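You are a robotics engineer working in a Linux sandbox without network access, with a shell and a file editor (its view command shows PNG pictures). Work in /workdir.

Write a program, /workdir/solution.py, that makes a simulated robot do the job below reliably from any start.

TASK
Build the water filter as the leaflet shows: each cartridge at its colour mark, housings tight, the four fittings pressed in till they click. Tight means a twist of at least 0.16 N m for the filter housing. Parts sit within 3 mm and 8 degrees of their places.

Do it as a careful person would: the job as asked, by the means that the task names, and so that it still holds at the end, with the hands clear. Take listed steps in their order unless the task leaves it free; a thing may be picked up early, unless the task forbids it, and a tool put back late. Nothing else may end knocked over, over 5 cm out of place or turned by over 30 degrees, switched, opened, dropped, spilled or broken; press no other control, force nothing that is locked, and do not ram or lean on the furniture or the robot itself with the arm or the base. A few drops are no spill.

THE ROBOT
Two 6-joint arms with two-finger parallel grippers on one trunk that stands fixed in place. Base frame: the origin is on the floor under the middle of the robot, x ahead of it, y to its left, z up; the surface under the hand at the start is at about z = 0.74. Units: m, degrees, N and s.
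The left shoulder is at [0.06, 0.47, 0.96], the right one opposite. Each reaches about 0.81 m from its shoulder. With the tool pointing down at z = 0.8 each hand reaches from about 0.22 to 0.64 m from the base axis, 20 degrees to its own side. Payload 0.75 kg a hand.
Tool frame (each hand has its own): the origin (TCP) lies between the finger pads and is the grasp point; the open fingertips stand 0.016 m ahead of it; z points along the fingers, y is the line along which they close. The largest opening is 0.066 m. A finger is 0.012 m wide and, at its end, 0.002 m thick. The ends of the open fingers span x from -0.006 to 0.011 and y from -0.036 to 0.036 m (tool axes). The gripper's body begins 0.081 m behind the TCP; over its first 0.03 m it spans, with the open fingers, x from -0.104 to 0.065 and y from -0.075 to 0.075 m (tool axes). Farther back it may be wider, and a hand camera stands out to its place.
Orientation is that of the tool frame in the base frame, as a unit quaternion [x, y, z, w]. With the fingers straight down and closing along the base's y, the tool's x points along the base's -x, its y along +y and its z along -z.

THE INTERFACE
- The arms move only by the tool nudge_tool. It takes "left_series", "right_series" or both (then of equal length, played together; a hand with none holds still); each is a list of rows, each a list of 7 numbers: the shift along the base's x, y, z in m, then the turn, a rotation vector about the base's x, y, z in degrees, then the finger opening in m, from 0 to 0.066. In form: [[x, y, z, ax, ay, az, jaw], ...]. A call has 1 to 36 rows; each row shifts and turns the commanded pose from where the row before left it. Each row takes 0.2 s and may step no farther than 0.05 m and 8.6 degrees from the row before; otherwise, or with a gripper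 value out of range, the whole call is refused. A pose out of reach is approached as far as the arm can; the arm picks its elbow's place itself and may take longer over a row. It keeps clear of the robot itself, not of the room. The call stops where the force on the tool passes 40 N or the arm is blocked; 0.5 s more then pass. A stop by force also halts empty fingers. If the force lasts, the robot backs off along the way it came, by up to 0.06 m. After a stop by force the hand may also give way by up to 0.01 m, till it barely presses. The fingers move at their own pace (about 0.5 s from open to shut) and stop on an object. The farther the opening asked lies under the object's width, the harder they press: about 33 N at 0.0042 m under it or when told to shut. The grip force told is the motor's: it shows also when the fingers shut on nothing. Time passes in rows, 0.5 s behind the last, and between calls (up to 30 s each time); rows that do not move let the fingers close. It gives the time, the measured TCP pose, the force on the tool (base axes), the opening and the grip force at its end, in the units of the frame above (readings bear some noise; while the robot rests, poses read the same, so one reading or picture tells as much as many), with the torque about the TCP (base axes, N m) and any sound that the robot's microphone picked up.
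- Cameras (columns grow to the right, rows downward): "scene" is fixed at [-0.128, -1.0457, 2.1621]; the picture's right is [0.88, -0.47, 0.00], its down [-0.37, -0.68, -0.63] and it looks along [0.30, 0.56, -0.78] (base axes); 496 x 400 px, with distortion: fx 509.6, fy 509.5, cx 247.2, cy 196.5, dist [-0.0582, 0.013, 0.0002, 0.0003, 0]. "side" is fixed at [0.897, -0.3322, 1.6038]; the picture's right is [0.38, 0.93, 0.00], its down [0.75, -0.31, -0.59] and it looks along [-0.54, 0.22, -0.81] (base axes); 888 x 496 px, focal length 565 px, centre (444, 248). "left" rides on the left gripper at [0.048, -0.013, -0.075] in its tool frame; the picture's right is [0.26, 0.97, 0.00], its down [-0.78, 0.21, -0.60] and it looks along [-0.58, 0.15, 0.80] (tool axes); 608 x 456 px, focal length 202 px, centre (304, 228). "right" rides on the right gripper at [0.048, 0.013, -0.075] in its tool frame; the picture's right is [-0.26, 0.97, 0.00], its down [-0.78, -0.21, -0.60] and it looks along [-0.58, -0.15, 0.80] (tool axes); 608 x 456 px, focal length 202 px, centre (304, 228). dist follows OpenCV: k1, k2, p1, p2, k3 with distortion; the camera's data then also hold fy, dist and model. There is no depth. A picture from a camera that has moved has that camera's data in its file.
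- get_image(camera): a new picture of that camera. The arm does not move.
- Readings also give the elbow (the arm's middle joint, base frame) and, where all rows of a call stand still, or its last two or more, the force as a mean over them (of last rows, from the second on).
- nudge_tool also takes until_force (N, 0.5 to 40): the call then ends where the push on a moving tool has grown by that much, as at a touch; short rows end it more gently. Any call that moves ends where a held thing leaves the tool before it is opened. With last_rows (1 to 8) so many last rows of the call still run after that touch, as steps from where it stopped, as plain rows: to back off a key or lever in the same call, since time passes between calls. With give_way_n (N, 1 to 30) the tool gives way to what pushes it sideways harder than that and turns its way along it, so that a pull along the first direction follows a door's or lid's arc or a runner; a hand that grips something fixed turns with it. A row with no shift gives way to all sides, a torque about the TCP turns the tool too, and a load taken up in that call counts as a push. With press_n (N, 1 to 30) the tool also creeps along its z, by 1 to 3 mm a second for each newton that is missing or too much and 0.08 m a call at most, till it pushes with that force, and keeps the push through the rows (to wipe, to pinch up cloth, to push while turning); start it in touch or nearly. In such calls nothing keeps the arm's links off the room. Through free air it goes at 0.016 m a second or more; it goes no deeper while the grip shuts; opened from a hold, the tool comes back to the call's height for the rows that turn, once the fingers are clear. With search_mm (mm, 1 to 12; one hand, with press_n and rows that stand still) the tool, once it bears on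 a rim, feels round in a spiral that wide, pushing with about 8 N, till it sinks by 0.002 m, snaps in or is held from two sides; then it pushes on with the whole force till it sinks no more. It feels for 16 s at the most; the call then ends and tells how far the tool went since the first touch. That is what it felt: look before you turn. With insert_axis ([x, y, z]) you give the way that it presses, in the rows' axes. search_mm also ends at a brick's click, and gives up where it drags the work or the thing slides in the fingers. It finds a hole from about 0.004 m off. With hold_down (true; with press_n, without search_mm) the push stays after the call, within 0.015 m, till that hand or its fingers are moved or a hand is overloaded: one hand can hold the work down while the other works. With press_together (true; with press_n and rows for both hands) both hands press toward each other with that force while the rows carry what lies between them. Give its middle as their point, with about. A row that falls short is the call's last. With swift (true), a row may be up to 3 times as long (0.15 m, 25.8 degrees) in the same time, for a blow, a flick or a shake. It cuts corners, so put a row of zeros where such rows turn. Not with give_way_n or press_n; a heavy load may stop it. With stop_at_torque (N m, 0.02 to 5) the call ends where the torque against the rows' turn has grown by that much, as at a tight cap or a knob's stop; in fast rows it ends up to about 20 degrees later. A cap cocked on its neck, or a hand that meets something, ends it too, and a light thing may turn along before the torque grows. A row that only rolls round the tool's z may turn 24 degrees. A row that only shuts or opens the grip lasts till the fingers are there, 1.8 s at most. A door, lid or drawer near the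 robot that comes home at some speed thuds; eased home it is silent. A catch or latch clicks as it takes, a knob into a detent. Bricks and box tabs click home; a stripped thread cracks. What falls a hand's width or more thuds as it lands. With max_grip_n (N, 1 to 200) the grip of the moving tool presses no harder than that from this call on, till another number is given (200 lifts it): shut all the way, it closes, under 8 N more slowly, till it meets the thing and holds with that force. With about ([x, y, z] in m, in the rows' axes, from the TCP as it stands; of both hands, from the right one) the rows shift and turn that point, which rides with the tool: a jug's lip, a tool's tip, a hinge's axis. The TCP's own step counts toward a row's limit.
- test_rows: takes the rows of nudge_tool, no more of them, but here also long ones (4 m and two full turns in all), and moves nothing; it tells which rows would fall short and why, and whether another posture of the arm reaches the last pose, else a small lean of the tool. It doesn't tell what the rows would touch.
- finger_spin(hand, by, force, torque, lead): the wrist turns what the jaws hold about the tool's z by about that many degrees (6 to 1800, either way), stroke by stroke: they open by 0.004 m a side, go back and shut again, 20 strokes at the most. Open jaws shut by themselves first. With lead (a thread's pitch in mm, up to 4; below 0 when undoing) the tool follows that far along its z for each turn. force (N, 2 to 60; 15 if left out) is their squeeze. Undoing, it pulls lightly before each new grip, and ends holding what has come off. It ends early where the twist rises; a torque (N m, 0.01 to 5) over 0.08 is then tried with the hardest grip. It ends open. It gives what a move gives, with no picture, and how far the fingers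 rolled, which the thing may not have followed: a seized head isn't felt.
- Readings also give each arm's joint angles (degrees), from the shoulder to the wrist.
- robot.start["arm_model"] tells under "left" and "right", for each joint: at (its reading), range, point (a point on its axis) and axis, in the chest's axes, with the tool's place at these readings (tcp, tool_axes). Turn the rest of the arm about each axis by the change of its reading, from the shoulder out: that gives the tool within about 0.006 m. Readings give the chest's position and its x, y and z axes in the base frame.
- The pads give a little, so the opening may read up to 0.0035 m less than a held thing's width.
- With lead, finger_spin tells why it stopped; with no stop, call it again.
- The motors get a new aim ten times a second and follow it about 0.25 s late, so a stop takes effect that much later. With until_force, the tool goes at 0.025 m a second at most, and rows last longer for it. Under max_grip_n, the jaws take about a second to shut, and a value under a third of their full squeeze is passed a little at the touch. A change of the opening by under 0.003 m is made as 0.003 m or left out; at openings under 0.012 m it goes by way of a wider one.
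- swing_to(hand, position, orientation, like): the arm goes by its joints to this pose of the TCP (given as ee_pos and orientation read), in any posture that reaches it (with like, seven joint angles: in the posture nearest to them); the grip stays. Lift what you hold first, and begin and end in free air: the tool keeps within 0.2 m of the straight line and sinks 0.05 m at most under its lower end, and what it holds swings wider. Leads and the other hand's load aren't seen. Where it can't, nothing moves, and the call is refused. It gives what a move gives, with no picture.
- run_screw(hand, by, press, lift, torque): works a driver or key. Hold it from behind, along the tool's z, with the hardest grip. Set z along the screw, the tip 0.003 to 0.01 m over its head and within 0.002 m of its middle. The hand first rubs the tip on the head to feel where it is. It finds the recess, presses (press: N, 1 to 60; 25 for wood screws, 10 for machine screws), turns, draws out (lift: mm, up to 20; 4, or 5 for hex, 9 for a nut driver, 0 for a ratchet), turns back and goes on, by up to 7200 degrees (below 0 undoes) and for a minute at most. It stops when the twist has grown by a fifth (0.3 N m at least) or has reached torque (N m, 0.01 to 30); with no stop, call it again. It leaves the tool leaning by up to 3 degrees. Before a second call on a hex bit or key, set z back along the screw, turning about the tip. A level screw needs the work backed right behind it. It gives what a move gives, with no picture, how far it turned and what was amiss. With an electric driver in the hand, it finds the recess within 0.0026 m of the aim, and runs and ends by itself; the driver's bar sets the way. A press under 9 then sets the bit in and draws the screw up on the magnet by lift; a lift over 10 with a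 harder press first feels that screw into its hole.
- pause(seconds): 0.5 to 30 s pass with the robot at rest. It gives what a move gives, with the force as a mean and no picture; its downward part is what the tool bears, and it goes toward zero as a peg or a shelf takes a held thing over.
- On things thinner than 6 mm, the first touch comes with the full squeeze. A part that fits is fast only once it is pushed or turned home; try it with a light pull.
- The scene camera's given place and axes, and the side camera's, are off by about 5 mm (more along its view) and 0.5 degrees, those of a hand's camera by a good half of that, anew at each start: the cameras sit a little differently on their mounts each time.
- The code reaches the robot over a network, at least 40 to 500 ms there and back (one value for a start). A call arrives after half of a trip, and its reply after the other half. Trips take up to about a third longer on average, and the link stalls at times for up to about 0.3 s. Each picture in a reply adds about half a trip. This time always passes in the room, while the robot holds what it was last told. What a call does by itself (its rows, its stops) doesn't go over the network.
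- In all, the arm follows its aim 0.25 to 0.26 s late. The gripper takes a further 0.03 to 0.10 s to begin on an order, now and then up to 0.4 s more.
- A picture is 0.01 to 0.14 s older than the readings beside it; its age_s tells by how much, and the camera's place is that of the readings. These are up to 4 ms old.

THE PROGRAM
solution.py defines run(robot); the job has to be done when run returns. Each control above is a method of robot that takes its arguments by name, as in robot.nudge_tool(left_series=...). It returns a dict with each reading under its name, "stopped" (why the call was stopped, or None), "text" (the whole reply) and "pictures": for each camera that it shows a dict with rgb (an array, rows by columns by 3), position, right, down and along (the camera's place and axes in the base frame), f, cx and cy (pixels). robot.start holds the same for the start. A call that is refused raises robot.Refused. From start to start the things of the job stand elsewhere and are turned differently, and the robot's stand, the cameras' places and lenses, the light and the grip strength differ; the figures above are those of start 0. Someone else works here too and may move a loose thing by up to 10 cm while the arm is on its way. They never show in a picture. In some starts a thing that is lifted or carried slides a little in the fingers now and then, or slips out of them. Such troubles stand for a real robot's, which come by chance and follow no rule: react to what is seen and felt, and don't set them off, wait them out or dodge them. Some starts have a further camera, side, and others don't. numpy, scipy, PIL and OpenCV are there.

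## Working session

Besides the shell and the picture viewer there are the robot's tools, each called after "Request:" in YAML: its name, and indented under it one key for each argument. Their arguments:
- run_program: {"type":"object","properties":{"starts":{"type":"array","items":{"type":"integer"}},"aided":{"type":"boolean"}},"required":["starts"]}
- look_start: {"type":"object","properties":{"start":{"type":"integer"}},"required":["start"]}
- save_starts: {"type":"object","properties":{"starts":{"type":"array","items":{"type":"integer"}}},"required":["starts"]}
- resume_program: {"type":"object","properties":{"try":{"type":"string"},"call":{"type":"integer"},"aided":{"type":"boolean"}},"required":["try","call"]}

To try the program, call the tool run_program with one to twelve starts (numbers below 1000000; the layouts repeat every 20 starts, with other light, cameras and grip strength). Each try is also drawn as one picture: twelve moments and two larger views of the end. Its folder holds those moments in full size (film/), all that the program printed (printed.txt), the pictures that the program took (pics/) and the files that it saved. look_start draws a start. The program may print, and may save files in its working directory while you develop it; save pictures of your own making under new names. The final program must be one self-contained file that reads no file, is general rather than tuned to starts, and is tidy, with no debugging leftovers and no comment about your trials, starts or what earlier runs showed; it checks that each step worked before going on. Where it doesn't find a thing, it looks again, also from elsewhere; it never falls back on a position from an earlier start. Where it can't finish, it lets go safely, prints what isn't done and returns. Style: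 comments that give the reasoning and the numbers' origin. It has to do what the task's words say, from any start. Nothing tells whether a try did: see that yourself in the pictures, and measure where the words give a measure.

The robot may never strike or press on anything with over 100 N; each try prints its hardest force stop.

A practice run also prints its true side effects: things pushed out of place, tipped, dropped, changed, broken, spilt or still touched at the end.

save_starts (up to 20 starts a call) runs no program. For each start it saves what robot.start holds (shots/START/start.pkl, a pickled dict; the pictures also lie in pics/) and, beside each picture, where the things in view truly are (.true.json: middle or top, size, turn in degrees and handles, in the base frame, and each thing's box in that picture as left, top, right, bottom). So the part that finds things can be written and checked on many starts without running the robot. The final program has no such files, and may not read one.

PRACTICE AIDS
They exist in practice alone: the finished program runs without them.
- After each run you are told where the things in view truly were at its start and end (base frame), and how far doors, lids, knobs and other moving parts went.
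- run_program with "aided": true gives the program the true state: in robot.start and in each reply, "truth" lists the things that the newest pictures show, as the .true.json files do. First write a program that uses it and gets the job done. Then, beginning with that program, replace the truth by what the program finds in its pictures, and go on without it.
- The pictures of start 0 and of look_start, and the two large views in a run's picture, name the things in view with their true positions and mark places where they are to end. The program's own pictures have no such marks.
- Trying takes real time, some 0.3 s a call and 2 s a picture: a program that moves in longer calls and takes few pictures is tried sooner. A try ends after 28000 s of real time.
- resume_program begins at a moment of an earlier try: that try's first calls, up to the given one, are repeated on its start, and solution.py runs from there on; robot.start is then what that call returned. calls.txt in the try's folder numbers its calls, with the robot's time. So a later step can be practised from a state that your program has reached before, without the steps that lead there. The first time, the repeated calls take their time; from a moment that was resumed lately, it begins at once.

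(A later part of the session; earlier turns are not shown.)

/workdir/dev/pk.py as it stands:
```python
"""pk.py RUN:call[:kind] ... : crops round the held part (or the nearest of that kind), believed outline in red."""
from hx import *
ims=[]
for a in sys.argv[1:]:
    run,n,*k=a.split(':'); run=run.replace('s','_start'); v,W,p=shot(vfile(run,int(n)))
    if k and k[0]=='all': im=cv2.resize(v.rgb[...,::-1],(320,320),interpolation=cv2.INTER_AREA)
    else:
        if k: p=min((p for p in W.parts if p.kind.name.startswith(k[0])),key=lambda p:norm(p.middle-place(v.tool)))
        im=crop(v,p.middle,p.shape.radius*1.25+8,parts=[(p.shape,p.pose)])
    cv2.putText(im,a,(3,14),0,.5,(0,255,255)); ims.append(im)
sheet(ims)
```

```bash
cd /workdir; for s in 9 11; do echo == $s; cut -c1-170 runs/029_start$s/log.txt | grep -v "route\|CHECKP"; done
```

```text
== 9
#40 t88 stock ora1.37 plu1.29 plu1.22 plu1.05 hou0.92 hou0.91 hou0.79 bla1.17 sea1.00 sea0.99 sea0.87 whi1.33 han0.77 elb1.38 met1.05 spo0.80 ['whi', 'bla', 'ora']
#40 t88 STEP sea2 [-0.3 88.5 14.1] tilt 0 wall 474
#42 t122   confirm True 0.37 0.38 moved [1.0 -2.5 0.6] T-B[-0.2 1.6 -0.6] t0/2
#45 t128   hold w3.2 lean 46 T-B[1.0 -0.4 0.4] t3/2
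#47 t130   LOW share 0.45
#47 t130   inhand 0.26/0.36 at [-1.4 87.1 38.6] moved [0.2 0.6 2.0] T-B[0.8 -1.5 -1.6] t4/1 w3.2
#49 t136   inhand 0.46/0.46 at [192.0 -64.5 70.4] moved [2.4 -2.4 -1.8] T-B[-1.6 0.9 0.6] t2/2 w3.2
#52 t143   LOW share 0.48
#52 t143   inhand 0.43/0.42 at [186.8 -62.2 60.2] moved [-0.1 -0.3 -0.1] T-B[-1.8 1.5 0.9] t14/14 w2.9
#55 t148   push 0 err [0.4 -0.5 2.1 -0.1 0.0 0.3] T-B[-1.8 1.7 0.9] t14/14 Fz2.7
#56 t150   push 0 err [-3.2 -5.9 2.8 -0.1 -0.2 -0.7] T-B[-1.1 1.4 0.3] t14/14 Fz-1.8
#57 t155   push 1.5 err [-1.8 -4.4 5.1 -0.5 -0.4 -0.4] T-B[-0.8 1.0 0.4] t0/1 Fz0.5
#58 t158   let go
#80 t226   hunted seal q0.52 [188.5 -60.2 48.2] T-B[-1.1 -1.2 3.8] t25/20
#80 t226   check False q0.52 [-0.1 1.0 12.5 21.5 11.7 -121.5] T-B[-1.1 -1.2 3.8] t25/20 slip [0.2 0.2 -0.0]
#80 t226 TROUBLE the seal does not sit right
#80 t226  recover
#82 t230 STEP sea2 [188.5 -60.2 48.2] tilt 20 wall 883
#85 t240   confirm False 0.38 0.11 moved [0.0 0.0 0.0] T-B[-1.1 -1.2 3.8] t25/20
#88 t246   hold w4.3 lean 43 T-B[-0.6 -0.8 4.0] t23/20
#90 t248   inhand 0.13/0.47 at [187.6 -59.4 68.5] moved [-0.0 -0.0 -0.0] T-B[-0.5 -1.9 4.7] t21/20 w4.3
#92 t252   inhand 0.27/0.46 at [190.0 -62.2 64.2] moved [3.5 -3.0 -0.5] T-B[-2.9 2.9 5.8] t4/4 w4.3
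#95 t258   inhand 0.14/0.45 at [188.6 -62.8 62.6] moved [-0.0 0.0 -0.0] T-B[-3.6 2.1 5.5] t18/14 w4.0
#96 t261   push 0 err [-0.2 -1.2 2.8 -0.6 -0.2 0.1] T-B[-3.6 2.4 5.1] t17/14 Fz1.7
#97 t263   push 0 err [-1.7 -3.1 1.0 -0.3 -0.0 -0.5] T-B[-3.8 2.4 6.0] t17/14 Fz2.6
#98 t268   push 1.5 err [-1.4 -3.3 4.1 -0.2 -0.6 -0.3] T-B[-2.5 3.6 5.6] t10/1 Fz0.2
#99 t271   let go
#109 t298   hunted seal q0.57 [188.1 -57.1 48.0] T-B[-1.7 -1.4 4.0] t26/20
#109 t298   check False q0.57 [-0.3 2.2 12.3 -26.8 6.2 151.3] T-B[-1.7 -1.4 4.0] t26/20 slip [0.4 0.4 0.1]
#109 t298 TROUBLE the seal does not sit right
#109 t298  recover
#111 t302 STEP sea2 [188.1 -57.1 48.0] tilt 20 wall 1154
#113 t305   confirm False 0.35 -0.10 moved [0.0 0.0 0.0] T-B[-1.7 -1.4 4.0] t26/20
#115 t309   hold w4.0 lean 57 T-B[-1.8 -0.1 4.9] t26/20
#117 t311   LOW share 0.47
#117 t311   inhand 0.22/0.50 at [189.6 -60.2 68.0] moved [-0.0 -0.0 -0.0] T-B[-1.0 0.1 5.3] t25/20 w4.0
#119 t315   inhand 0.27/0.47 at [194.0 -57.4 73.9] moved [3.1 1.5 -0.2] T-B[-2.7 -3.0 5.1] t6/3 w4.0
#122 t321   inhand 0.25/0.48 at [187.4 -57.7 61.2] moved [0.0 0.0 -0.0] T-B[-3.4 -1.6 6.0] t18/14 w4.0
#123 t323   push 0 err [0.4 0.8 2.7 0.2 -0.4 0.3] T-B[-3.4 -1.0 5.3] t19/14 Fz1.6
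#124 t325   push 0 err [-2.6 4.1 -1.0 0.5 -0.1 0.6] T-B[-4.1 -1.5 5.9] t18/14 Fz-0.9
#125 t330   push 1.5 err [-4.3 5.1 0.2 -0.1 -0.1 0.6] T-B[-2.5 -2.3 5.6] t9/0 Fz-1.7
#126 t333   let go
#168 t455   hunted seal q0.63 [184.4 -57.7 50.5] T-B[-1.0 -0.7 0.5] t36/34
#168 t455   check False q0.63 [-3.0 2.3 15.2 -43.3 -9.5 134.2] T-B[-1.0 -0.7 0.5] t36/34 slip [0.3 -0.1 0.1]
#168 t455 TROUBLE the seal does not sit right
#168 t455  recover
#170 t459 STEP sea2 [184.4 -57.7 50.5] tilt 34 wall 1509
#170 t459 LATE
#170 t459 END cpu 80 wall 1509
== 11
#40 t86 stock ora1.21 plu1.36 plu1.37 plu1.37 hou0.93 hou0.80 hou0.80 bla1.21 sea1.09 sea1.03 sea0.97 whi1.36 han1.06 elb1.18 met0.72 spo0.65 ['whi', 'bla', 'ora']
#40 t86 STEP sea0 [0.0 0.2 14.0] tilt 0 wall 458
#42 t121   confirm True 0.60 0.46 moved [1.9 -0.9 0.4] T-B[-1.5 0.3 -0.4] t0/1
#44 t125   hold w3.0 lean 46 T-B[0.7 0.2 2.7] t5/1
#46 t127   inhand 0.31/0.41 at [3.4 -1.7 36.0] moved [1.4 -0.1 1.0] T-B[-1.2 1.1 1.0] t6/5 w3.0
#48 t133   inhand 0.52/0.53 at [192.2 26.3 70.7] moved [0.8 -0.0 0.9] T-B[-1.4 -1.7 0.3] t5/6 w3.0
#50 t137   inhand 0.46/0.48 at [190.2 26.0 60.4] moved [-0.6 -0.1 -0.3] T-B[-1.6 -2.0 1.7] t15/14 w3.0
#53 t142   push 0 err [0.0 1.0 1.6 0.1 0.0 0.1] T-B[-1.2 -1.8 1.6] t13/14 Fz2.3
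#54 t144   push 0 err [4.9 -3.3 2.1 0.4 -0.5 -0.8] T-B[-0.5 -1.4 0.9] t13/14 Fz-1.9
#55 t148   push 1.5 err [4.1 -2.2 4.6 0.2 -0.4 -0.4] T-B[-0.7 -1.8 2.0] t1/0 Fz1.6
#56 t151   let go
#99 t276   hunted seal q0.60 [190.9 26.4 51.0] T-B[-0.4 -0.8 1.0] t20/21
#99 t276   check False q0.60 [1.0 -0.2 15.3 5.5 22.3 -83.8] T-B[-0.4 -0.8 1.0] t20/21 slip [-0.1 -0.0 0.0]
#99 t276 TROUBLE the seal does not sit right
#99 t276  recover
#101 t280 STEP sea0 [190.9 26.4 51.0] tilt 21 wall 1039
#103 t284   confirm True 0.50 0.29 moved [0.8 0.2 -0.1] T-B[-1.2 -1.0 1.0] t20/21
#105 t287   hold w3.5 lean 50 T-B[-1.2 -1.1 1.0] t19/21
#107 t290   inhand 0.49/0.48 at [192.8 27.5 71.5] moved [1.3 0.2 0.6] T-B[-2.0 -0.8 0.7] t19/19 w3.2
#109 t293   inhand 0.54/0.55 at [189.5 28.2 70.8] moved [0.3 0.0 -0.2] T-B[-2.0 -0.6 0.2] t1/0 w3.2
#111 t296   inhand 0.50/0.51 at [190.1 25.1 60.5] moved [-0.0 -0.1 0.1] T-B[-1.3 -0.8 0.6] t14/14 w3.4
#115 t303   push 0 err [0.2 0.4 1.6 0.2 -0.3 0.2] T-B[-1.8 -0.7 0.4] t14/14 Fz2.1
#116 t305   push 0 err [2.9 -2.9 0.2 0.2 -0.4 -0.6] T-B[-0.9 -0.4 0.8] t13/14 Fz1.0
#117 t310   push 1.5 err [2.2 0.0 3.6 0.4 -0.3 -0.1] T-B[-2.1 -0.5 0.0] t1/0 Fz4.4
#118 t313   let go
#124 t329   hunted seal q0.68 [187.3 31.0 49.2] T-B[-0.8 1.5 2.8] t35/33
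#124 t329   check False q0.68 [-1.6 1.3 13.8 -29.5 21.9 91.3] T-B[-0.8 1.5 2.8] t35/33 slip [0.1 -0.1 0.1]
#124 t329 TROUBLE the seal does not sit right
#124 t329  recover
#126 t332 STEP sea0 [187.3 31.0 49.2] tilt 33 wall 1304
#129 t343   confirm True 0.37 0.37 moved [1.6 1.4 1.3] T-B[-2.4 0.1 1.5] t35/35
#131 t347   hold w2.9 lean 68 T-B[-1.2 0.9 1.0] t34/35
#133 t349   inhand 0.55/0.62 at [186.7 31.2 69.5] moved [-1.3 0.9 -0.0] T-B[-0.0 -0.7 0.3] t34/36 w2.9
#136 t362   LOW share 0.49
#136 t362   inhand 0.51/0.56 at [71.2 284.7 27.1] moved [-0.2 -0.9 -1.3] T-B[-0.0 -0.2 0.9] t2/4 w2.9
#137 t366   push 1 err [-1.1 0.2 0.4 -0.1 0.2 0.1] T-B[-0.1 -1.1 0.8] t2/0 Fz6.3
#138 t370   let go
#140 t376   confirm True 0.65 0.62 moved [-0.1 0.1 -0.3] T-B[-1.1 -1.0 0.3] t0/1
#142 t380   hold w3.0 lean 46 T-B[0.5 0.3 1.3] t2/1
#144 t382   inhand 0.61/0.61 at [73.8 285.5 26.5] moved [2.7 0.7 1.5] T-B[-2.3 -0.1 0.5] t2/2 w3.0
#147 t394   inhand 0.56/0.57 at [190.5 30.7 69.2] moved [-0.8 0.3 0.1] T-B[-1.0 0.8 -0.2] t1/1 w3.0
#147 t394 LATE
#147 t394 END cpu 80 wall 1506
```

```bash
cd /workdir; for s in 1 12 2 14; do echo == $s; cut -c1-150 runs/029_start$s/log.txt | grep -v "route\|CHECKP\|LOW\|let go" | awk '/STEP/{p=($4 ~ /^sea/)} p||/DONE|FAIL|TROUB|END/' | cut -d' ' -f1,3-; done
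```

```text
== 1
#44 STEP sea0 [-0.1 87.8 14.2] tilt 0 wall 554
#47   confirm True 0.60 0.65 moved [0.3 0.7 -0.1] T-B[0.3 -1.0 -0.1] t0/0
#49   hold w3.5 lean 30 T-B[-0.3 1.2 -0.1] t1/0
#51   inhand 0.62/0.62 at [-0.6 90.3 37.6] moved [0.1 1.5 0.1] T-B[-0.1 -0.5 0.4] t1/5 w3.5
#53   hold w3.5 lean 26 T-B[0.5 -1.5 0.3] t4/4
#53   inhand 0.24/0.59 at [189.9 26.8 69.8] moved [-0.9 -1.3 -0.1] T-B[0.5 -1.5 0.3] t4/4 w3.5
#55   inhand 0.59/0.59 at [192.0 26.5 61.5] moved [0.0 -0.4 0.1] T-B[0.7 -1.6 0.6] t17/12 w3.5
#57   push 0 err [-1.0 -0.9 -0.3 -0.2 0.0 -0.2] T-B[0.6 -1.1 0.4] t19/14 Fz2.6
#58   push 0 err [2.3 -1.2 0.5 -0.7 -0.5 0.1] T-B[1.1 -1.2 0.3] t18/13 Fz-3.5
#59   push 1.5 err [1.1 -0.5 2.5 -0.3 0.0 -0.1] T-B[0.4 -1.4 1.1] t8/0 Fz2.7
#65   hunted seal q0.51 [188.8 27.7 47.8] T-B[0.7 -0.1 2.2] t12/20
#65   check False q0.51 [-0.7 1.1 12.1 15.5 15.3 -90.0] T-B[0.7 -0.1 2.2] t12/20 slip [0.3 0.2 -0.0]
#65 TROUBLE the seal does not sit right
#65  recover
#67 STEP sea0 [188.8 27.7 47.8] tilt 20 wall 796
#69   confirm False 0.28 -0.04 moved [0.0 0.0 0.0] T-B[0.7 -0.1 2.2] t12/20
#71   hold w2.2 lean 43 T-B[0.3 -1.5 0.7] t12/20
#73   inhand 0.43/0.44 at [191.0 26.7 69.9] moved [2.8 -1.1 -1.5] T-B[-2.1 0.1 -0.7] t19/19 w2.2
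#75   inhand 0.43/0.42 at [193.2 29.9 70.3] moved [1.9 1.3 -1.3] T-B[-1.7 0.7 -0.3] t2/2 w2.2
#78   inhand 0.43/0.42 at [185.3 27.6 59.9] moved [0.0 0.3 0.1] T-B[-1.9 1.1 -0.8] t13/14 w2.2
#79   push 0 err [-0.2 -1.1 2.2 0.1 -0.2 -0.4] T-B[-2.2 1.1 0.0] t12/14 Fz2.6
#80   push 0 err [-2.8 -0.7 -1.5 -0.1 0.6 -0.2] T-B[-2.3 0.8 2.4] t8/13 Fz2.9
#81   push 1.5 err [-2.3 -0.3 0.5 0.1 -0.1 -0.5] T-B[-1.7 1.4 -1.7] t5/0 Fz4.8
#83   check True q0.74 [-0.4 0.8 0.0 -0.1 0.0 0.9] T-B[-1.4 0.7 -0.0] t0/0 slip [-0.7 0.1 0.4]
#83 DONE sea0 in 94
#83 STEP sea1 [-0.1 -88.1 14.0] tilt 0 wall 985
#85   confirm True 0.56 0.61 moved [1.1 -1.1 0.2] T-B[-0.6 0.7 -0.2] t0/1
#88   hold w3.5 lean 16 T-B[1.1 -2.5 1.8] t4/1
#90   inhand 0.48/0.63 at [3.9 -91.7 36.8] moved [2.7 -2.8 1.2] T-B[-2.2 0.3 0.2] t4/4 w3.5
#92   inhand 0.23/0.48 at [186.7 117.2 69.2] moved [0.0 -0.0 0.0] T-B[-2.2 -0.7 -0.2] t3/0 w3.2
#94   inhand 0.17/0.49 at [186.6 120.0 61.1] moved [0.0 -0.0 -0.0] T-B[-2.6 -0.3 -0.0] t16/14 w3.2
#95   push 0 err [0.5 -0.6 1.8 -0.5 -0.3 -0.2] T-B[-2.7 -0.4 -0.6] t16/14 Fz2.7
#96   push 0 err [2.6 3.7 1.1 0.0 -0.4 0.3] T-B[-2.5 -0.7 -0.0] t15/14 Fz1.7
#97   push 1.5 err [2.5 1.0 2.9 -0.2 -0.3 0.1] T-B[-3.0 -1.1 -0.1] t3/0 Fz6.3
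#99   check True q0.75 [0.6 -0.5 -0.0 -0.0 -0.1 -1.3] T-B[-1.2 -0.1 0.0] t0/0 slip [-2.0 1.2 1.0]
#99 DONE sea1 in 31
#99 STEP sea2 [0.1 -0.1 13.9] tilt 0 wall 1151
#101   confirm True 0.41 0.45 moved [0.6 -1.1 0.2] T-B[-0.2 0.7 -0.1] t0/0
#103   hold w3.2 lean 31 T-B[0.5 -2.2 0.9] t4/0
#105   inhand 0.18/0.38 at [2.0 -1.1 38.0] moved [0.0 0.0 -0.0] T-B[0.5 -2.4 1.0] t4/0 w3.2
#107   inhand 0.32/0.45 at [190.4 -61.2 70.1] moved [2.0 -3.0 -0.5] T-B[-1.1 1.5 1.9] t4/3 w3.0
#109   inhand 0.36/0.45 at [183.8 -59.6 61.0] moved [-0.4 0.3 0.5] T-B[-1.6 0.8 1.1] t17/13 w3.0
#111   push 0 err [0.7 0.7 1.0 -0.2 -0.1 0.4] T-B[-1.2 0.3 2.1] t18/14 Fz2.5
#112   push 0 err [-2.2 -2.7 -0.3 -0.0 0.0 -0.3] T-B[-1.4 0.9 1.4] t18/14 Fz0.8
#113   push 1.5 err [-0.7 -1.3 1.2 -0.1 0.1 -0.3] T-B[-0.8 1.4 1.4] t6/0 Fz4.5
#119   hunted seal q0.55 [187.6 -58.0 47.5] T-B[-0.1 0.5 1.5] t7/11
#119   check False q0.55 [0.1 0.9 11.6 9.6 6.9 -91.5] T-B[-0.1 0.5 1.5] t7/11 slip [-2.7 1.8 1.1]
#119 TROUBLE the seal does not sit right
#119  recover
#121 STEP sea2 [187.6 -58.0 47.5] tilt 11 wall 1340
#121 TROUBLE no room to grasp the seal
#121  make room for seal
#121 TROUBLE no room to bring the seal to its place
#121  recover
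#123 STEP sea2 [187.6 -58.0 47.5] tilt 11 wall 1342
#123 TROUBLE no room to grasp the seal
#123  make room for seal
#123 TROUBLE no room to bring the seal to its place
#123  recover
#125 STEP sea2 [187.6 -58.0 47.5] tilt 11 wall 1345
#125 TROUBLE no room to grasp the seal
#125  make room for seal
#125 TROUBLE no room to bring the seal to its place
#125  recover
#127 STEP sea2 [187.6 -58.0 47.5] tilt 11 wall 1347
#127 TROUBLE no room to grasp the seal
#127  make room for seal
#127 TROUBLE no room to bring the seal to its place
#127 FAILED sea2 no room to bring the seal to its place
#127  recover
#144 DONE bla3 in 29
#158 DONE whi4 in 25
#160 END cpu 75 wall 1506
== 12
#40 STEP sea0 [-0.2 88.1 14.1] tilt 0 wall 437
#42   confirm True 0.46 0.69 moved [0.5 0.9 0.1] T-B[0.2 -1.4 -0.2] t0/1
#46   hold w2.7 lean 32 T-B[0.9 3.6 0.8] t1/1
#48   inhand 0.16/0.46 at [1.7 90.0 37.1] moved [0.1 0.1 0.0] T-B[1.7 3.6 0.9] t1/1 w2.7
#50   inhand 0.30/0.45 at [195.6 30.8 70.8] moved [3.9 3.5 -1.4] T-B[-0.9 -2.0 2.2] t1/5 w2.7
#52   inhand 0.29/0.45 at [185.9 28.8 60.8] moved [-0.5 -0.4 0.5] T-B[-0.7 -0.9 2.3] t16/14 w2.7
#53   push 0 err [0.4 1.0 0.9 0.1 -0.5 0.1] T-B[-1.1 -0.9 2.3] t15/14 Fz2.7
#54   push 0 err [-2.4 2.6 1.2 0.3 -0.2 -0.1] T-B[-0.7 -0.2 1.9] t14/14 Fz1.4
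#55   push 1.5 err [-1.4 1.6 1.1 0.2 -0.1 -0.0] T-B[0.4 -1.0 1.6] t4/0 Fz4.3
#57   check True q0.81 [0.5 0.9 1.2 8.6 2.0 -88.7] T-B[-0.0 -0.8 -1.2] t0/8 slip [0.0 0.2 0.0]
#57 DONE sea0 in 62
#57 STEP sea1 [-0.1 -88.4 14.1] tilt 0 wall 628
#60   confirm True 0.57 0.39 moved [1.1 -1.2 0.2] T-B[-0.5 1.1 -0.3] t0/1
#65   hold w3.4 lean 31 T-B[-0.9 0.0 1.7] t4/1
#67   inhand 0.56/0.57 at [2.9 -91.8 36.4] moved [0.8 -2.3 2.1] T-B[-2.1 2.4 -0.4] t4/5 w3.4
#69   inhand 0.51/0.52 at [189.1 121.9 66.8] moved [-0.8 1.7 -1.0] T-B[-1.7 -0.3 1.2] t2/0 w3.4
#72   inhand 0.55/0.55 at [192.4 116.1 63.8] moved [0.1 -0.0 0.2] T-B[-1.7 0.9 1.3] t15/14 w3.4
#74   push 0 err [0.4 -0.4 1.6 -0.2 -0.0 0.2] T-B[-0.9 -0.2 0.6] t15/14 Fz1.6
#75   push 0 err [5.7 2.7 2.3 -0.3 -0.3 0.8] T-B[-1.4 0.3 0.8] t15/14 Fz-2.7
#76   push 1.5 err [4.0 0.8 4.6 -0.4 -0.5 0.4] T-B[-0.8 -0.4 0.9] t1/1 Fz0.7
#82   hunted seal q0.86 [191.5 116.6 47.9] T-B[-1.0 -0.0 4.1] t22/20
#82   check False q0.86 [1.1 -0.2 12.1 -8.0 18.8 45.5] T-B[-1.0 -0.0 4.1] t22/20 slip [0.1 0.0 -0.1]
#82 TROUBLE the seal does not sit right
#82  recover
#84 STEP sea1 [191.5 116.6 47.9] tilt 20 wall 869
#86   confirm True 0.43 0.27 moved [1.7 -1.4 0.3] T-B[-2.7 1.4 3.8] t22/20
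#88   hold w3.7 lean 35 T-B[-0.4 1.7 4.1] t20/20
#90   inhand 0.49/0.50 at [191.3 115.1 71.7] moved [1.8 0.6 1.6] T-B[-1.7 0.6 2.5] t20/18 w3.7
#92   inhand 0.49/0.51 at [188.9 115.4 68.7] moved [-0.0 0.0 0.2] T-B[-2.4 0.2 2.3] t2/1 w3.7
#94   inhand 0.47/0.48 at [191.2 118.6 61.7] moved [-0.1 0.1 0.0] T-B[-2.4 0.2 2.4] t16/14 w3.7
#95   push 0 err [1.0 0.1 1.5 -0.1 -0.3 0.4] T-B[-2.0 0.3 2.5] t16/14 Fz2.0
#96   push 0 err [4.9 2.5 1.4 -0.2 -0.6 0.6] T-B[-2.1 -0.0 1.6] t15/14 Fz1.2
#97   push 1.5 err [4.5 1.1 5.9 -0.7 -0.3 0.6] T-B[-2.5 0.5 1.8] t2/1 Fz12.0
#103   hunted seal q0.81 [189.9 116.3 47.8] T-B[0.5 -0.8 4.2] t16/20
#103   check False q0.81 [1.5 -0.6 12.0 -23.3 10.1 131.5] T-B[0.5 -0.8 4.2] t16/20 slip [0.1 0.1 -0.0]
#103 TROUBLE the seal does not sit right
#103  recover
#105 STEP sea1 [189.9 116.3 47.8] tilt 20 wall 1108
#107   confirm False 0.37 0.13 moved [0.0 0.0 0.0] T-B[0.5 -0.8 4.2] t16/20
#110   hold w2.7 lean 40 T-B[-0.5 1.2 3.5] t17/20
#112   hold w2.0 lean 40 T-B[2.7 1.4 -0.9] t24/20
#112   inhand 0.16/0.59 at [188.3 113.0 71.1] moved [-4.7 -2.8 -0.2] T-B[2.7 1.4 -0.9] t24/20 w2.0
#114   inhand 0.62/0.63 at [189.0 114.2 71.6] moved [0.2 -0.4 0.2] T-B[2.5 0.4 -0.6] t12/0 w2.0
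#116   inhand 0.61/0.61 at [187.2 119.4 59.8] moved [-0.6 -0.1 -0.2] T-B[2.6 0.2 -0.7] t17/14 w2.0
#118   push 0 err [-0.2 0.5 2.5 -0.1 -0.1 0.2] T-B[2.9 1.2 -0.4] t16/14 Fz2.0
#119   push 0 err [0.8 4.0 0.0 0.6 0.2 0.6] T-B[2.2 2.0 1.9] t14/13 Fz4.4
#120   push 1.5 err [1.0 0.1 2.2 -0.0 -0.2 0.1] T-B[2.0 -0.0 0.5] t14/0 Fz3.2
#156 LATE
#156 END cpu 73 wall 1507
== 2
#40 STEP sea0 [-0.1 -88.4 14.1] tilt 0 wall 406
#42   confirm True 0.54 0.33 moved [0.6 -1.5 0.2] T-B[-0.1 1.4 -0.4] t0/1
#44   hold w2.4 lean 31 T-B[0.8 -2.6 -0.4] t6/1
#46   hold w2.4 lean 31 T-B[0.5 1.2 -0.2] t6/5
#46   inhand 0.30/0.53 at [0.9 -92.3 34.2] moved [1.1 -4.2 0.4] T-B[0.5 1.2 -0.2] t6/5 w2.4
#48   inhand 0.22/0.49 at [190.1 27.7 72.0] moved [-0.1 0.0 -0.0] T-B[-0.6 1.8 -6.0] t6/1 w2.0
#50   inhand 0.19/0.45 at [185.4 26.7 59.5] moved [-0.1 0.1 0.1] T-B[0.9 1.1 -5.4] t20/14 w2.0
#53   push 0 err [1.2 0.3 3.1 -0.1 -0.3 0.2] T-B[0.9 0.7 -2.9] t15/14 Fz5.4
#54   push 0 err [-2.4 -1.6 -0.8 -0.1 0.1 0.0] T-B[-0.1 0.8 -1.1] t10/14 Fz0.9
#55   push 1.5 err [-0.1 -1.2 1.8 -0.1 0.0 0.2] T-B[-0.1 0.8 -2.1] t4/0 Fz5.5
#57   check True q0.91 [-0.4 0.2 0.0 -0.1 -0.0 -1.6] T-B[0.4 -0.2 -0.0] t0/0 slip [0.3 -0.2 0.0]
#57 DONE sea0 in 61
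#57 STEP sea1 [-0.1 88.0 14.1] tilt 0 wall 618
#59   confirm True 0.66 0.65 moved [0.3 -0.5 0.1] T-B[0.2 0.1 -0.2] t0/0
#62   hold w3.3 lean 30 T-B[0.3 -0.1 0.8] t2/0
#64   inhand 0.63/0.63 at [0.5 87.5 38.7] moved [0.3 0.1 1.0] T-B[-0.0 -0.1 -0.7] t1/2 w3.3
#66   inhand 0.65/0.66 at [191.2 117.8 69.0] moved [-0.1 0.1 -0.8] T-B[0.2 -0.3 0.0] t3/1 w2.9
#69   inhand 0.66/0.67 at [192.0 114.3 61.1] moved [0.2 0.3 -0.4] T-B[0.5 -0.3 0.0] t16/14 w2.9
#70   push 0 err [0.9 -1.0 2.3 -0.5 -0.4 -0.2] T-B[0.4 -0.9 -0.5] t15/13 Fz1.3
#71   push 0 err [2.4 -2.3 0.8 -0.5 -0.7 -0.2] T-B[0.0 -0.7 0.0] t14/13 Fz-3.3
#72   push 1.5 err [1.4 -1.0 3.3 -0.3 -0.3 0.1] T-B[-0.0 -0.6 -0.8] t5/0 Fz1.3
#74   check True q0.52 [0.1 0.1 -0.0 0.0 -0.0 0.0] T-B[0.0 -0.1 0.0] t0/0 slip [0.1 -0.2 -0.0]
#74 DONE sea1 in 33
#74 STEP sea2 [0.1 -0.3 14.0] tilt 0 wall 777
#77   confirm True 0.63 0.67 moved [0.4 0.6 0.2] T-B[-0.1 -0.7 -0.2] t0/1
#79   hold w2.9 lean 31 T-B[0.7 1.4 1.8] t5/1
#81   inhand 0.46/0.60 at [0.6 2.1 34.9] moved [1.1 2.6 1.0] T-B[-0.5 -1.6 0.2] t6/5 w2.9
#83   inhand 0.35/0.49 at [187.7 -63.5 66.9] moved [-1.1 -0.7 -1.2] T-B[-0.2 -0.8 2.1] t2/2 w2.9
#86   inhand 0.36/0.46 at [187.6 -59.6 61.1] moved [0.3 0.3 0.3] T-B[-0.4 -0.5 1.1] t16/14 w2.9
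#90   push 0 err [-1.0 0.8 3.1 0.5 -0.4 0.3] T-B[-0.3 -0.6 0.9] t16/14 Fz2.2
#91   push 0 err [-3.4 4.5 2.5 0.3 -0.2 0.6] T-B[-0.1 -0.8 1.6] t16/14 Fz2.4
#92   push 1.5 err [-1.1 3.6 2.7 0.1 -0.5 0.1] T-B[-0.6 -0.7 1.1] t3/0 Fz4.0
#94   check True q0.92 [1.1 1.6 -1.3 1.5 -1.1 -1.0] T-B[-0.7 -0.7 1.3] t0/2 slip [0.1 0.0 -0.1]
#94 DONE sea2 in 42
#113 DONE bla3 in 40
#127 DONE whi4 in 25
#145 DONE ora5 in 33
#159 END cpu 71 wall 1500
== 14
#40 STEP sea0 [-0.1 -88.4 14.1] tilt 0 wall 415
#42   confirm True 0.58 0.43 moved [1.0 -0.8 0.2] T-B[-0.4 0.7 -0.3] t0/1
#45   hold w2.7 lean 31 T-B[0.0 -1.0 0.6] t2/1
#47   inhand 0.57/0.58 at [0.1 -91.1 35.4] moved [0.7 -1.4 1.2] T-B[-0.8 0.5 -0.4] t3/3 w2.7
#49   inhand 0.50/0.50 at [193.3 30.0 72.0] moved [-0.7 0.0 -0.3] T-B[-0.9 0.5 1.0] t1/0 w2.7
#52   inhand 0.52/0.52 at [185.9 25.4 60.5] moved [-0.0 0.0 -0.1] T-B[-0.9 0.0 0.6] t15/14 w2.7
#54   push 0 err [-0.3 -0.7 1.1 -0.2 0.1 0.1] T-B[-0.0 0.1 0.9] t15/14 Fz2.8
#55   push 0 err [-1.5 -3.3 1.6 0.1 -0.2 -0.2] T-B[-0.8 -0.3 0.6] t15/14 Fz-1.4
#56   push 1.5 err [-1.0 -1.7 2.4 -0.3 -0.0 -0.2] T-B[-0.5 0.3 0.2] t2/0 Fz0.1
#58   check True q0.95 [-0.0 0.2 -0.0 -0.0 -0.0 -0.7] T-B[0.3 -0.3 0.0] t0/0 slip [0.0 -0.1 -0.0]
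#58 DONE sea0 in 63
#58 STEP sea1 [-0.1 88.1 14.1] tilt 0 wall 627
#60   confirm True 0.53 0.35 moved [0.6 -0.6 0.1] T-B[0.0 0.1 -0.2] t0/1
#62   hold w3.0 lean 16 T-B[1.8 -2.1 2.8] t6/1
#64   hold w3.0 lean 16 T-B[-0.1 -0.1 0.2] t6/5
#64   inhand 0.26/0.65 at [1.2 84.5 38.8] moved [2.2 -2.9 2.1] T-B[-0.1 -0.1 0.2] t6/5 w3.0
#66   inhand 0.57/0.58 at [190.3 117.3 71.2] moved [-0.4 -0.2 -0.8] T-B[-0.8 0.2 0.8] t2/1 w3.0
#68   inhand 0.64/0.65 at [187.8 113.0 61.6] moved [-0.1 0.3 -0.2] T-B[-0.9 0.4 0.5] t16/14 w3.0
#69   push 0 err [0.2 -1.1 1.2 -0.2 -0.2 -0.3] T-B[-0.8 -0.4 0.8] t15/14 Fz2.4
#70   push 0 err [-1.2 -4.8 2.6 -0.1 -0.1 -0.5] T-B[-0.7 0.0 0.5] t15/14 Fz-0.6
#71   push 1.5 err [-0.6 -2.7 2.7 -0.2 -0.5 -0.3] T-B[-0.9 0.2 0.0] t3/1 Fz-1.2
#73   check True q0.43 [0.5 -1.2 -0.0 -0.0 -0.0 -1.1] T-B[-0.2 -0.0 0.0] t0/0 slip [0.0 0.0 0.0]
#73 DONE sea1 in 27
#73 STEP sea2 [0.1 -1.5 14.0] tilt 0 wall 779
#76   confirm True 0.47 0.63 moved [1.2 1.8 0.3] T-B[-0.9 -0.7 -0.3] t0/1
#80   hold w3.0 lean 31 T-B[2.0 2.4 2.7] t6/1
#82   inhand 0.10/0.49 at [1.6 -1.2 33.1] moved [0.0 -0.1 0.1] T-B[1.9 2.7 2.9] t6/1 w3.0
#84   inhand 0.18/0.49 at [190.3 -60.9 68.9] moved [-0.1 -0.2 -0.3] T-B[1.2 1.4 4.1] t5/0 w3.0
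#86   inhand 0.17/0.42 at [189.4 -63.8 60.4] moved [-0.1 -0.1 -0.1] T-B[2.4 1.2 3.7] t10/14 w3.0
#89   push 0 err [-0.7 0.0 -0.4 0.1 0.2 -0.2] T-B[1.8 1.1 3.5] t10/14 Fz2.3
#90   push 0 err [1.0 -2.3 -0.5 -0.3 0.3 -0.3] T-B[2.3 1.1 3.6] t10/14 Fz1.2
#91   push 1.5 err [0.2 -1.6 1.8 0.1 0.5 -0.5] T-B[1.4 2.3 1.1] t3/0 Fz7.3
#93   check True q0.79 [1.4 1.5 1.7 11.1 1.3 -131.7] T-B[-0.7 -0.4 -1.6] t0/9 slip [-0.0 0.1 0.0]
#93 DONE sea2 in 40
#109 DONE bla3 in 34
#126 DONE whi4 in 31
#141 DONE ora5 in 28
#156 DONE plu6 in 26
#170 DONE plu7 in 24
#187 DONE plu8 in 32
#187 END cpu 66 wall 1507
```

```bash
cd /workdir; for s in 3 6; do echo == $s; cut -c1-165 runs/029_start$s/log.txt | grep -v "CHECKP\|LOW\|let go" ; done
```

```text
== 3
#40 t95 stock ora1.05 plu1.36 plu1.33 plu1.27 hou1.05 hou0.82 hou0.86 bla1.29 sea1.12 sea0.98 sea0.94 whi1.31 han1.04 elb1.20 met1.02 spo0.75 ['whi', 'bla', 'ora']
#40 t95 STEP elb12 [83.5 16.9 9.2] tilt 94 wall 506
#40 t95  route elbow 15.3 right row 230 [([82, -162, 14], 90)] 
#42 t132   confirm False 0.12 -0.69 moved [0.0 0.0 0.0] T-B[-22.1 -21.3 -1.2] t90/94 y-150/94
#46 t141   hunted elbow q1.56 [60.7 -4.8 8.1] T-B[0.7 0.3 -0.1] t90/90 y-150/100
#46 t141 TROUBLE no room to grasp the elbow
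#46 t141  make room for elbow
#46 t141  route meter 1.4 right row 310  
#48 t149   confirm True 0.54 0.36 moved [0.2 -0.5 -0.0] T-B[0.0 0.3 -0.0] t0/1 y-9/82
#51 t154   hold w30.4 lean 1 T-B[0.9 0.4 -0.0] t0/1 y-8/82
#53 t156   inhand 0.54/0.58 at [59.4 -53.1 25.2] moved [0.1 -0.8 0.6] T-B[0.5 0.3 -1.3] t1/2 y-8/81 w30.4
#53 t156  route meter 0.4 right row 308  
#55 t160   inhand 0.59/0.63 at [9.6 -198.6 28.2] moved [-0.1 -0.1 -0.2] T-B[0.9 0.1 -0.3] t2/0 y7/97 w30.4
#60 t170   push 1.5 err [-0.6 -0.2 -0.3 0.1 -0.1 -0.0] T-B[0.1 0.2 -0.7] t2/0 y6/96 Fz1.7
#61 t170   inhand 0.59/0.64 at [9.4 -195.8 8.6] moved [0.0 -0.1 -0.0] T-B[0.0 0.4 -0.7] t2/0 y6/95 w30.4
#62 t172   push 1 err [-0.6 -0.4 0.5 -0.2 0.1 -0.0] T-B[1.1 0.4 -0.5] t2/0 y6/96 Fz5.2
#63 t176  route elbow 14.8 right row 157 [([82, -162, 14], 90)] 
#65 t180   confirm True 0.68 0.70 moved [0.5 -0.2 0.1] T-B[0.2 0.5 -0.1] t90/90 y-149/100
#67 t184   hold w32.0 lean 0 T-B[-0.9 -0.7 -0.1] t90/90 y82/100
#69 t186   inhand 0.43/0.46 at [42.5 -18.1 35.5] moved [-1.2 -1.0 -0.1] T-B[0.2 0.7 -0.4] t90/90 y86/100 w32.0
#69 t186  route elbow 12.6 right row 155 [([82, -162, 14], 90)] 
#71 t193   inhand 0.63/0.66 at [80.9 -162.6 42.1] moved [0.1 -0.3 -0.1] T-B[0.6 -0.4 -0.1] t90/90 y-139/-138 w32.0
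#72 t196   push 1 err [-0.4 -1.0 -0.6 -0.0 0.2 0.1] T-B[0.8 -0.1 -0.3] t90/90 y-153/-138 Fz1.7
#73 t199  route elbow 6.3 right row 222  
#75 t207   confirm False 0.48 0.06 moved [0.0 0.0 0.0] T-B[-1.6 -2.1 0.0] t90/90 y-27/-138
#79 t217   hunted elbow q1.48 [59.4 -155.0 8.1] T-B[1.0 0.5 -0.1] t90/90 y-27/-138
#79 t217  route elbow 5.9 right row 222  
#81 t224   confirm False 0.45 0.08 moved [0.0 0.0 0.0] T-B[1.0 0.5 -0.1] t90/90 y-27/-138
#83 t228   hold w32.0 lean 45 T-B[1.0 0.5 0.9] t90/90 y43/-138
#85 t230   inhand 0.35/0.39 at [80.4 -164.4 36.0] moved [0.7 -0.5 1.6] T-B[0.1 0.4 -1.2] t90/90 y39/-138 w32.0
#85 t230  route elbow 0.8 right row 163  
#87 t237   inhand 0.54/0.53 at [132.2 73.4 61.1] moved [0.2 0.6 0.3] T-B[1.1 -0.8 -0.5] t0/1 y-89/180 w32.0
#90 t243   push 1.5 err [-0.5 0.1 -0.2 -0.1 -0.0 -0.3] T-B[0.1 -0.2 -0.9] t0/0 y-89/180 Fz2.2
#91 t243   inhand 0.50/0.48 at [128.9 71.7 40.5] moved [0.0 0.0 0.0] T-B[0.1 -0.2 -1.0] t0/0 y-89/180 w32.0
#92 t246   push 5 err [-0.1 0.5 2.2 0.3 -0.1 -0.2] T-B[0.7 -0.7 -0.4] t0/0 y-89/180 Fz9.5
#93 t247   sent r {'may_stop': True}  {'heard': 'snap'}
#93 t247   push 12 err [-0.2 0.6 1.0 -0.0 0.1 -0.1] T-B[0.9 -0.7 -0.1] t0/0 y-89/180 Fz16.3
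#94 t249   push 6.0 err [-0.4 0.6 1.0 0.1 0.0 -0.2] T-B[1.0 -0.7 -0.2] t0/0 y-89/180 Fz10.7
#95 t252 DONE elb12 in 157
#95 t252 STEP met13 [10.0 -195.5 18.0] tilt 0 wall 1061
#95 t252  route meter 1.6 right row 265  
#97 t260   confirm True 0.58 0.29 moved [0.4 0.1 1.6] T-B[0.1 0.9 -1.7] t0/2 y7/95
#100 t266   hold w30.1 lean 13 T-B[0.8 0.9 -1.7] t1/2 y7/95
#102 t268   inhand 0.44/0.47 at [10.5 -197.4 29.1] moved [0.7 -0.4 0.7] T-B[-0.1 1.4 -2.2] t1/1 y6/94 w30.1
#102 t268  route meter 0.4 right row 265  
#104 t274   inhand 0.39/0.40 at [128.3 -16.3 56.9] moved [-0.2 0.1 -0.8] T-B[1.9 0.9 -1.0] t2/1 y-87/3 w30.1
#108 t282   push 1.5 err [-1.6 -0.4 -1.8 0.0 0.2 -0.1] T-B[2.1 0.8 -1.8] t2/0 y-90/-0 Fz1.9
#109 t282   inhand 0.36/0.40 at [127.0 -17.3 38.5] moved [0.0 -0.1 -0.3] T-B[2.1 0.8 -1.6] t2/1 y-90/-1 w30.1
#110 t285   push 5 err [-0.2 0.1 2.2 0.1 0.2 -0.1] T-B[0.7 0.1 -0.9] t0/0 y-89/-0 Fz13.7
#111 t286   push 12 err [-0.3 0.2 2.0 -0.1 0.2 0.0] T-B[0.8 0.1 -0.7] t0/0 y-89/0 Fz17.2
#112 t288   sent r {'may_stop': True}  {'heard': 'snap'}
#112 t288   push 18 err [-0.6 0.0 1.3 -0.1 0.2 0.0] T-B[1.1 0.3 -1.0] t0/0 y-89/0 Fz21.4
#113 t290   push 9.0 err [-0.6 0.2 1.2 -0.2 0.5 -0.1] T-B[1.1 0.2 -0.9] t0/1 y-89/-0 Fz18.7
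#114 t293 DONE met13 in 41
#114 t293 STEP spo14 [190.6 -339.3 70.8] tilt 4 wall 1254
#118 t304   hunted spout q0.93 [190.4 -339.5 70.8] T-B[0.1 -0.9 0.2] t4/4 y-90/-90
#118 t304  route spout 2.0 right row 211  
#121 t318   confirm True 0.64 0.29 moved [0.0 0.0 0.0] T-B[0.1 -0.9 0.2] t4/4 y-90/-90
#125 t326   hold w8.6 lean 44 T-B[2.4 -1.1 1.1] t4/4 y-89/-90
#127 t328   inhand 0.55/0.59 at [190.1 -305.4 23.0] moved [-0.0 0.0 -0.0] T-B[1.8 -0.9 0.1] t4/4 y-89/-91 w8.6
#127 t328  route spout 0.7 right row 211  
#129 t332   inhand 0.54/0.51 at [200.7 -131.5 54.9] moved [-0.0 -0.0 -0.0] T-B[1.4 -1.4 0.1] t0/0 y-89/-90 w8.6
#135 t343   push 1.5 err [0.4 1.1 5.5 -0.1 -0.3 0.0] T-B[2.5 -1.2 0.4] t1/0 y-88/-90 Fz7.6
#137 t345   inhand 0.49/0.53 at [202.2 -133.5 46.4] moved [-0.0 -0.0 -0.0] T-B[2.4 -1.7 0.5] t1/0 y-89/-91 w8.6
#141 t352   push 1.5 err [-1.1 -0.3 -1.1 0.2 -0.1 -0.5] T-B[2.7 -1.9 0.2] t1/0 y-89/-90 Fz1.3
#142 t352   inhand 0.50/0.50 at [203.0 -132.7 38.9] moved [-0.0 -0.0 -0.0] T-B[2.8 -1.9 0.3] t1/0 y-89/-90 w8.6
#143 t355   push 5 err [-0.9 0.8 1.9 0.1 -0.3 -0.5] T-B[1.9 -1.3 0.2] t0/0 y-89/-91 Fz9.4
#144 t357   push 12 err [-0.8 0.7 1.7 -0.1 -0.2 -0.1] T-B[1.5 -1.3 0.3] t0/0 y-89/-90 Fz15.6
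#145 t358   sent r {'may_stop': True}  {'heard': 'snap'}
#145 t358   push 18 err [-1.0 0.8 0.4 0.1 0.1 0.0] T-B[1.6 -1.3 0.7] t0/0 y-89/-90 Fz22.0
#146 t360   push 9.0 err [-1.2 0.7 0.6 0.0 0.1 -0.1] T-B[1.8 -1.2 0.4] t0/0 y-89/-90 Fz10.5
#147 t364 DONE spo14 in 71
#147 t364 STEP han15 [138.3 -302.6 10.2] tilt 0 wall 1457
#147 t364  route handwh 2.1 right row 12  
#149 t371   confirm True 0.52 0.60 moved [-0.1 0.7 0.1] T-B[0.2 -0.5 -0.3] t0/0
#153 t378   hold w28.8 lean 0 T-B[0.1 0.1 -0.3] t0/0
#155 t381   inhand 0.52/0.55 at [137.4 -302.7 27.0] moved [0.2 0.0 0.4] T-B[0.1 0.3 -0.1] t0/0 w28.8
#155 t381  route handwh 0.6 right row 10  
#157 t388   inhand 0.50/0.51 at [142.6 -135.1 63.6] moved [0.6 -0.5 -0.3] T-B[0.8 0.5 0.3] t1/1 w27.5
#157 t388 LATE
#157 t388 END cpu 74 wall 1503
== 6
#40 t86 stock ora1.41 plu1.35 plu1.31 plu1.29 hou0.92 hou0.84 hou0.94 bla1.21 sea1.00 sea0.94 sea0.89 whi1.37 han0.81 elb1.31 met1.08 spo0.77 ['whi', 'bla', 'ora']
#40 t86 STEP elb12 [132.3 -243.4 8.4] tilt 90 wall 419
#40 t86  route elbow 13.0 right row 222 [([129, -16, 33], 0)] 
#42 t121   confirm True 0.60 0.44 moved [0.9 0.6 0.2] T-B[-0.7 -0.7 -0.6] t90/90 y71/-29
#44 t125   hold w32.3 lean 44 T-B[-0.5 -0.3 1.4] t90/90 y149/-29
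#46 t127   inhand 0.13/0.26 at [134.8 -221.5 31.5] moved [0.0 0.0 0.0] T-B[0.1 0.1 1.4] t90/89 y147/-29 w32.3
#46 t127  route elbow 7.7 right row 174 [([129, -16, 33], 0)] 
#48 t135   inhand 0.26/0.40 at [127.2 -15.8 59.9] moved [-0.9 -0.5 -0.1] T-B[-0.3 -0.7 0.5] t1/0 y-155/107 w32.3
#50 t138   push 1.5 err [-1.2 -0.3 -2.2 -0.2 0.0 0.3] T-B[-0.1 0.1 1.1] t2/0 y-155/107 Fz2.8
#51 t138   inhand 0.30/0.43 at [128.7 -16.5 38.5] moved [0.5 0.1 0.1] T-B[-0.6 -0.0 0.0] t2/0 y-155/107 w32.3
#52 t140   push 1 err [-0.3 0.2 -1.5 0.0 0.2 -0.1] T-B[-1.0 -0.5 1.1] t1/0 y-155/107 Fz2.6
#53 t143  route elbow 1.9 left row 23  
#56 t156   confirm False 0.44 -0.03 moved [0.0 0.0 0.0] T-B[-1.4 -0.3 -1.5] t0/0 y-155/107
#108 t306 TROUBLE the elbow is not to be found
#108 t306  recover
#110 t308 STEP elb12 [125.7 -8.6 53.2] tilt 0 wall 1044
#162 t458 TROUBLE the elbow is not to be found
#162 t458  recover
#164 t459 STEP elb12 [125.5 -8.5 53.0] tilt 0 wall 1348
#198 t564 LATE
#198 t564 END cpu 77 wall 1504
```

```bash
cd /workdir; for s in 16 15; do echo == $s; cut -c1-165 runs/029_start$s/log.txt | grep -v "CHECKP\|LOW\|let go" | tail -n +2; done; python3 dev/pk.py 029s6:56:inlet 029s6:56:all 2>&1 | tail -1; python3 dev/pk.py 029s6:56:elb 029s6:58:elb 029s6:60:elb 029s3:42:all 029s3:75:elb 029s3:81:elb 029s5:93:hou 029s5:99:hou
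```

```text
== 16
#40 t103 STEP elb12 [4.4 -288.0 10.3] tilt 84 wall 500
#40 t103  route elbow 11.9 right row 207 [([129, -16, 33], 0)] 
#42 t140   confirm True 0.72 0.71 moved [0.3 0.2 -1.0] T-B[0.7 -0.7 -1.3] t90/86 y11/-96
#44 t145   hold w32.2 lean 14 T-B[0.7 0.1 -0.3] t89/86 y-85/-96
#46 t147   inhand 0.58/0.59 at [27.0 -281.5 36.6] moved [0.1 0.7 -0.1] T-B[-0.3 -0.6 -0.8] t90/86 y-84/-96 w32.2
#46 t147  route elbow 8.4 right row 174 [([129, -16, 33], 0)] 
#48 t156   inhand 0.33/0.27 at [127.8 -15.9 59.5] moved [-0.2 -0.3 -0.7] T-B[0.5 0.4 -0.1] t4/1 y-160/104 w32.2
#53 t167   push 1.5 err [-0.2 -0.4 -3.2 -0.2 0.5 0.2] T-B[0.6 0.1 0.2] t3/1 y-159/104 Fz2.8
#54 t167   inhand 0.27/0.23 at [129.0 -16.5 37.3] moved [0.2 0.2 0.0] T-B[0.5 -0.2 0.2] t3/0 y-159/104 w32.2
#55 t170   push 1 err [-0.3 0.2 -0.3 0.2 0.2 -0.4] T-B[0.6 -0.5 -0.2] t2/0 y-160/104 Fz5.1
#56 t173  route elbow 1.9 left row 23  
#59 t185   confirm False 0.42 -0.04 moved [0.0 0.0 0.0] T-B[-0.8 -0.4 -1.5] t0/0 y-161/104
#111 t357 TROUBLE the elbow is not to be found
#111 t357  recover
#113 t360 STEP elb12 [126.6 -8.2 53.2] tilt 0 wall 1189
#165 t532 TROUBLE the elbow is not to be found
#165 t532  recover
#167 t536 STEP elb12 [126.6 -8.2 53.0] tilt 0 wall 1501
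#167 t536 LATE
#167 t536 END cpu 72 wall 1501
== 15
#44 t129 stock ora1.37 plu1.30 plu1.29 plu0.66 hou0.93 hou0.95 hou0.83 bla1.11 sea0.94 sea0.90 sea0.80 whi1.34 han1.07 elb1.21 met0.73 spo0.96 ['whi', 'bla', 'ora']
#44 t129 STEP elb12 [138.8 -361.3 10.1] tilt 93 wall 491
#44 t129  route elbow 27.0 right row 488 [([81, -181, 14], 90), ([129, -16, 33], 0)] 
#47 t147   confirm True 0.80 0.83 moved [-0.8 0.1 -0.0] T-B[0.4 -0.2 -2.1] t90/92 y-177/75
#49 t151   hold w6.5 lean 14 T-B[0.3 -0.4 -2.1] t89/92 y134/75
#51 t153   inhand 0.78/0.80 at [115.9 -364.1 36.2] moved [0.0 0.1 0.9] T-B[0.5 -0.1 -2.2] t89/91 y119/75 w6.5
#51 t153  route elbow 20.5 right row 464 [([81, -181, 14], 90), ([129, -16, 33], 0)] 
#53 t161   inhand 0.64/0.71 at [82.3 -179.9 43.7] moved [0.5 -0.2 -0.9] T-B[-0.3 0.6 -2.2] t89/91 y-84/-99 w6.5
#54 t164   push 1 err [-0.6 -0.7 -2.3 -0.1 -0.2 0.2] T-B[0.4 0.5 -1.6] t88/90 y-69/-99 Fz0.6
#55 t167  route elbow 10.5 right row 209 [([129, -16, 33], 0)] 
#57 t174   confirm True 0.83 0.81 moved [0.1 0.4 -0.9] T-B[-1.3 -0.6 0.9] t90/90 y9/-98
#63 t185   hold w32.3 lean 31 T-B[0.6 0.3 1.8] t90/90 y85/-98
#65 t188   inhand 0.71/0.75 at [81.6 -179.1 35.4] moved [0.9 0.5 0.8] T-B[-0.7 -0.9 0.5] t90/90 y82/-98 w32.3
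#65 t188  route elbow 7.8 right row 163 [([129, -16, 33], 0)] 
#67 t194   inhand 0.34/0.37 at [129.3 -18.6 58.2] moved [-0.3 -0.5 -0.1] T-B[-1.0 -1.5 0.3] t1/1 y-105/156 w32.3
#70 t200   push 1.5 err [0.4 -0.5 0.1 0.0 0.0 0.2] T-B[-1.1 -2.0 -0.2] t2/0 y-105/157 Fz3.4
#71 t200   inhand 0.28/0.31 at [130.0 -16.3 40.6] moved [0.5 0.2 -0.0] T-B[-1.7 -2.3 -0.2] t2/1 y-105/157 w32.3
#72 t202   push 1 err [1.2 -0.1 0.6 0.3 0.1 -0.1] T-B[-0.9 -1.5 -0.1] t2/0 y-105/156 Fz3.6
#73 t206  route elbow 1.8 left row 23  
#76 t216   confirm False 0.46 0.05 moved [0.0 0.0 0.0] T-B[0.3 -0.6 -1.5] t0/0 y-105/157
#80 t224   hunted elbow q0.49 [121.0 -13.6 53.4] T-B[0.5 0.2 -1.4] t0/0 y-105/165
#80 t224  route elbow 1.8 left row 23  
#82 t229   confirm False 0.46 0.02 moved [0.0 0.0 0.0] T-B[0.5 0.2 -1.4] t0/0 y-105/165
#84 t233   hold w17.5 lean 15 T-B[0.6 0.8 -1.4] t0/0 y-105/165
#86 t235   inhand 0.43/0.35 at [127.4 -14.7 56.1] moved [-0.8 1.2 -0.9] T-B[1.0 -0.4 -1.7] t0/0 y-109/163 w14.4
#86 t235  route elbow 0.6 left row 23  
#88 t238   inhand 0.43/0.42 at [130.9 73.6 57.3] moved [-0.0 -0.4 -0.1] T-B[1.2 0.0 -1.7] t1/0 y-92/-179 w14.4
#90 t242   push 1.5 err [-1.2 0.4 -1.1 0.0 0.2 0.1] T-B[0.9 -0.1 -2.0] t1/0 y-93/180 Fz1.3
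#91 t242   inhand 0.39/0.49 at [128.2 72.6 39.3] moved [0.3 -0.1 -0.2] T-B[0.7 0.0 -1.8] t1/0 y-93/180 w14.4
#92 t244   push 5 err [-0.4 -0.1 3.5 0.2 -0.0 -0.1] T-B[0.1 0.2 -1.6] t1/0 y-93/180 Fz14.5
#93 t246   sent l {'may_stop': True}  {'heard': 'snap'}
#93 t246   push 12 err [-0.6 0.2 2.6 -0.1 -0.0 0.2] T-B[0.2 -0.0 -1.7] t0/0 y-93/-180 Fz19.8
#94 t247   push 6.0 err [-0.5 0.0 2.4 -0.0 0.1 0.2] T-B[0.2 0.2 -1.5] t0/0 y-93/-180 Fz11.7
#95 t250 DONE elb12 in 122
#95 t250 STEP met13 [238.4 -328.5 18.1] tilt 0 wall 1010
#95 t250 TROUBLE no room to grasp the meter
#95 t250  make room for meter
#95 t250  route spout 2.0 right row 213  
#98 t263   confirm True 0.40 0.25 moved [0.0 0.0 0.0] T-B[0.1 1.2 -0.0] t4/4 y-90/-89
#102 t270   hold w16.5 lean 45 T-B[-0.9 -1.0 -0.2] t4/4 y-90/-89
#102 t270 TROUBLE the spout slipped out of the fingers
#102 t270  recover
#105 t275 STEP met13 [238.4 -328.5 18.1] tilt 0 wall 1097
#105 t275 TROUBLE no room to grasp the meter
#105 t275  make room for meter
#138 t381   hunted spout q0.62 [190.7 -340.1 71.1] T-B[-0.3 -0.4 0.9] t4/4 y-90/-89
#138 t381  route spout 2.1 right row 213  
#141 t404   confirm True 0.41 0.32 moved [0.0 0.0 0.0] T-B[-0.3 -0.4 0.9] t4/4 y-90/-89
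#145 t412   hold w16.5 lean 45 T-B[-0.3 -1.6 0.9] t5/4 y-90/-89
#145 t412 TROUBLE the spout slipped out of the fingers
#145 t412  recover
#148 t416 STEP met13 [238.4 -328.5 18.1] tilt 0 wall 1395
#148 t416 TROUBLE no room to grasp the meter
#148 t416  make room for meter
#166 t482 LATE
#166 t482 END cpu 141 wall 1512
ValueError: min() iterable argument is empty
```

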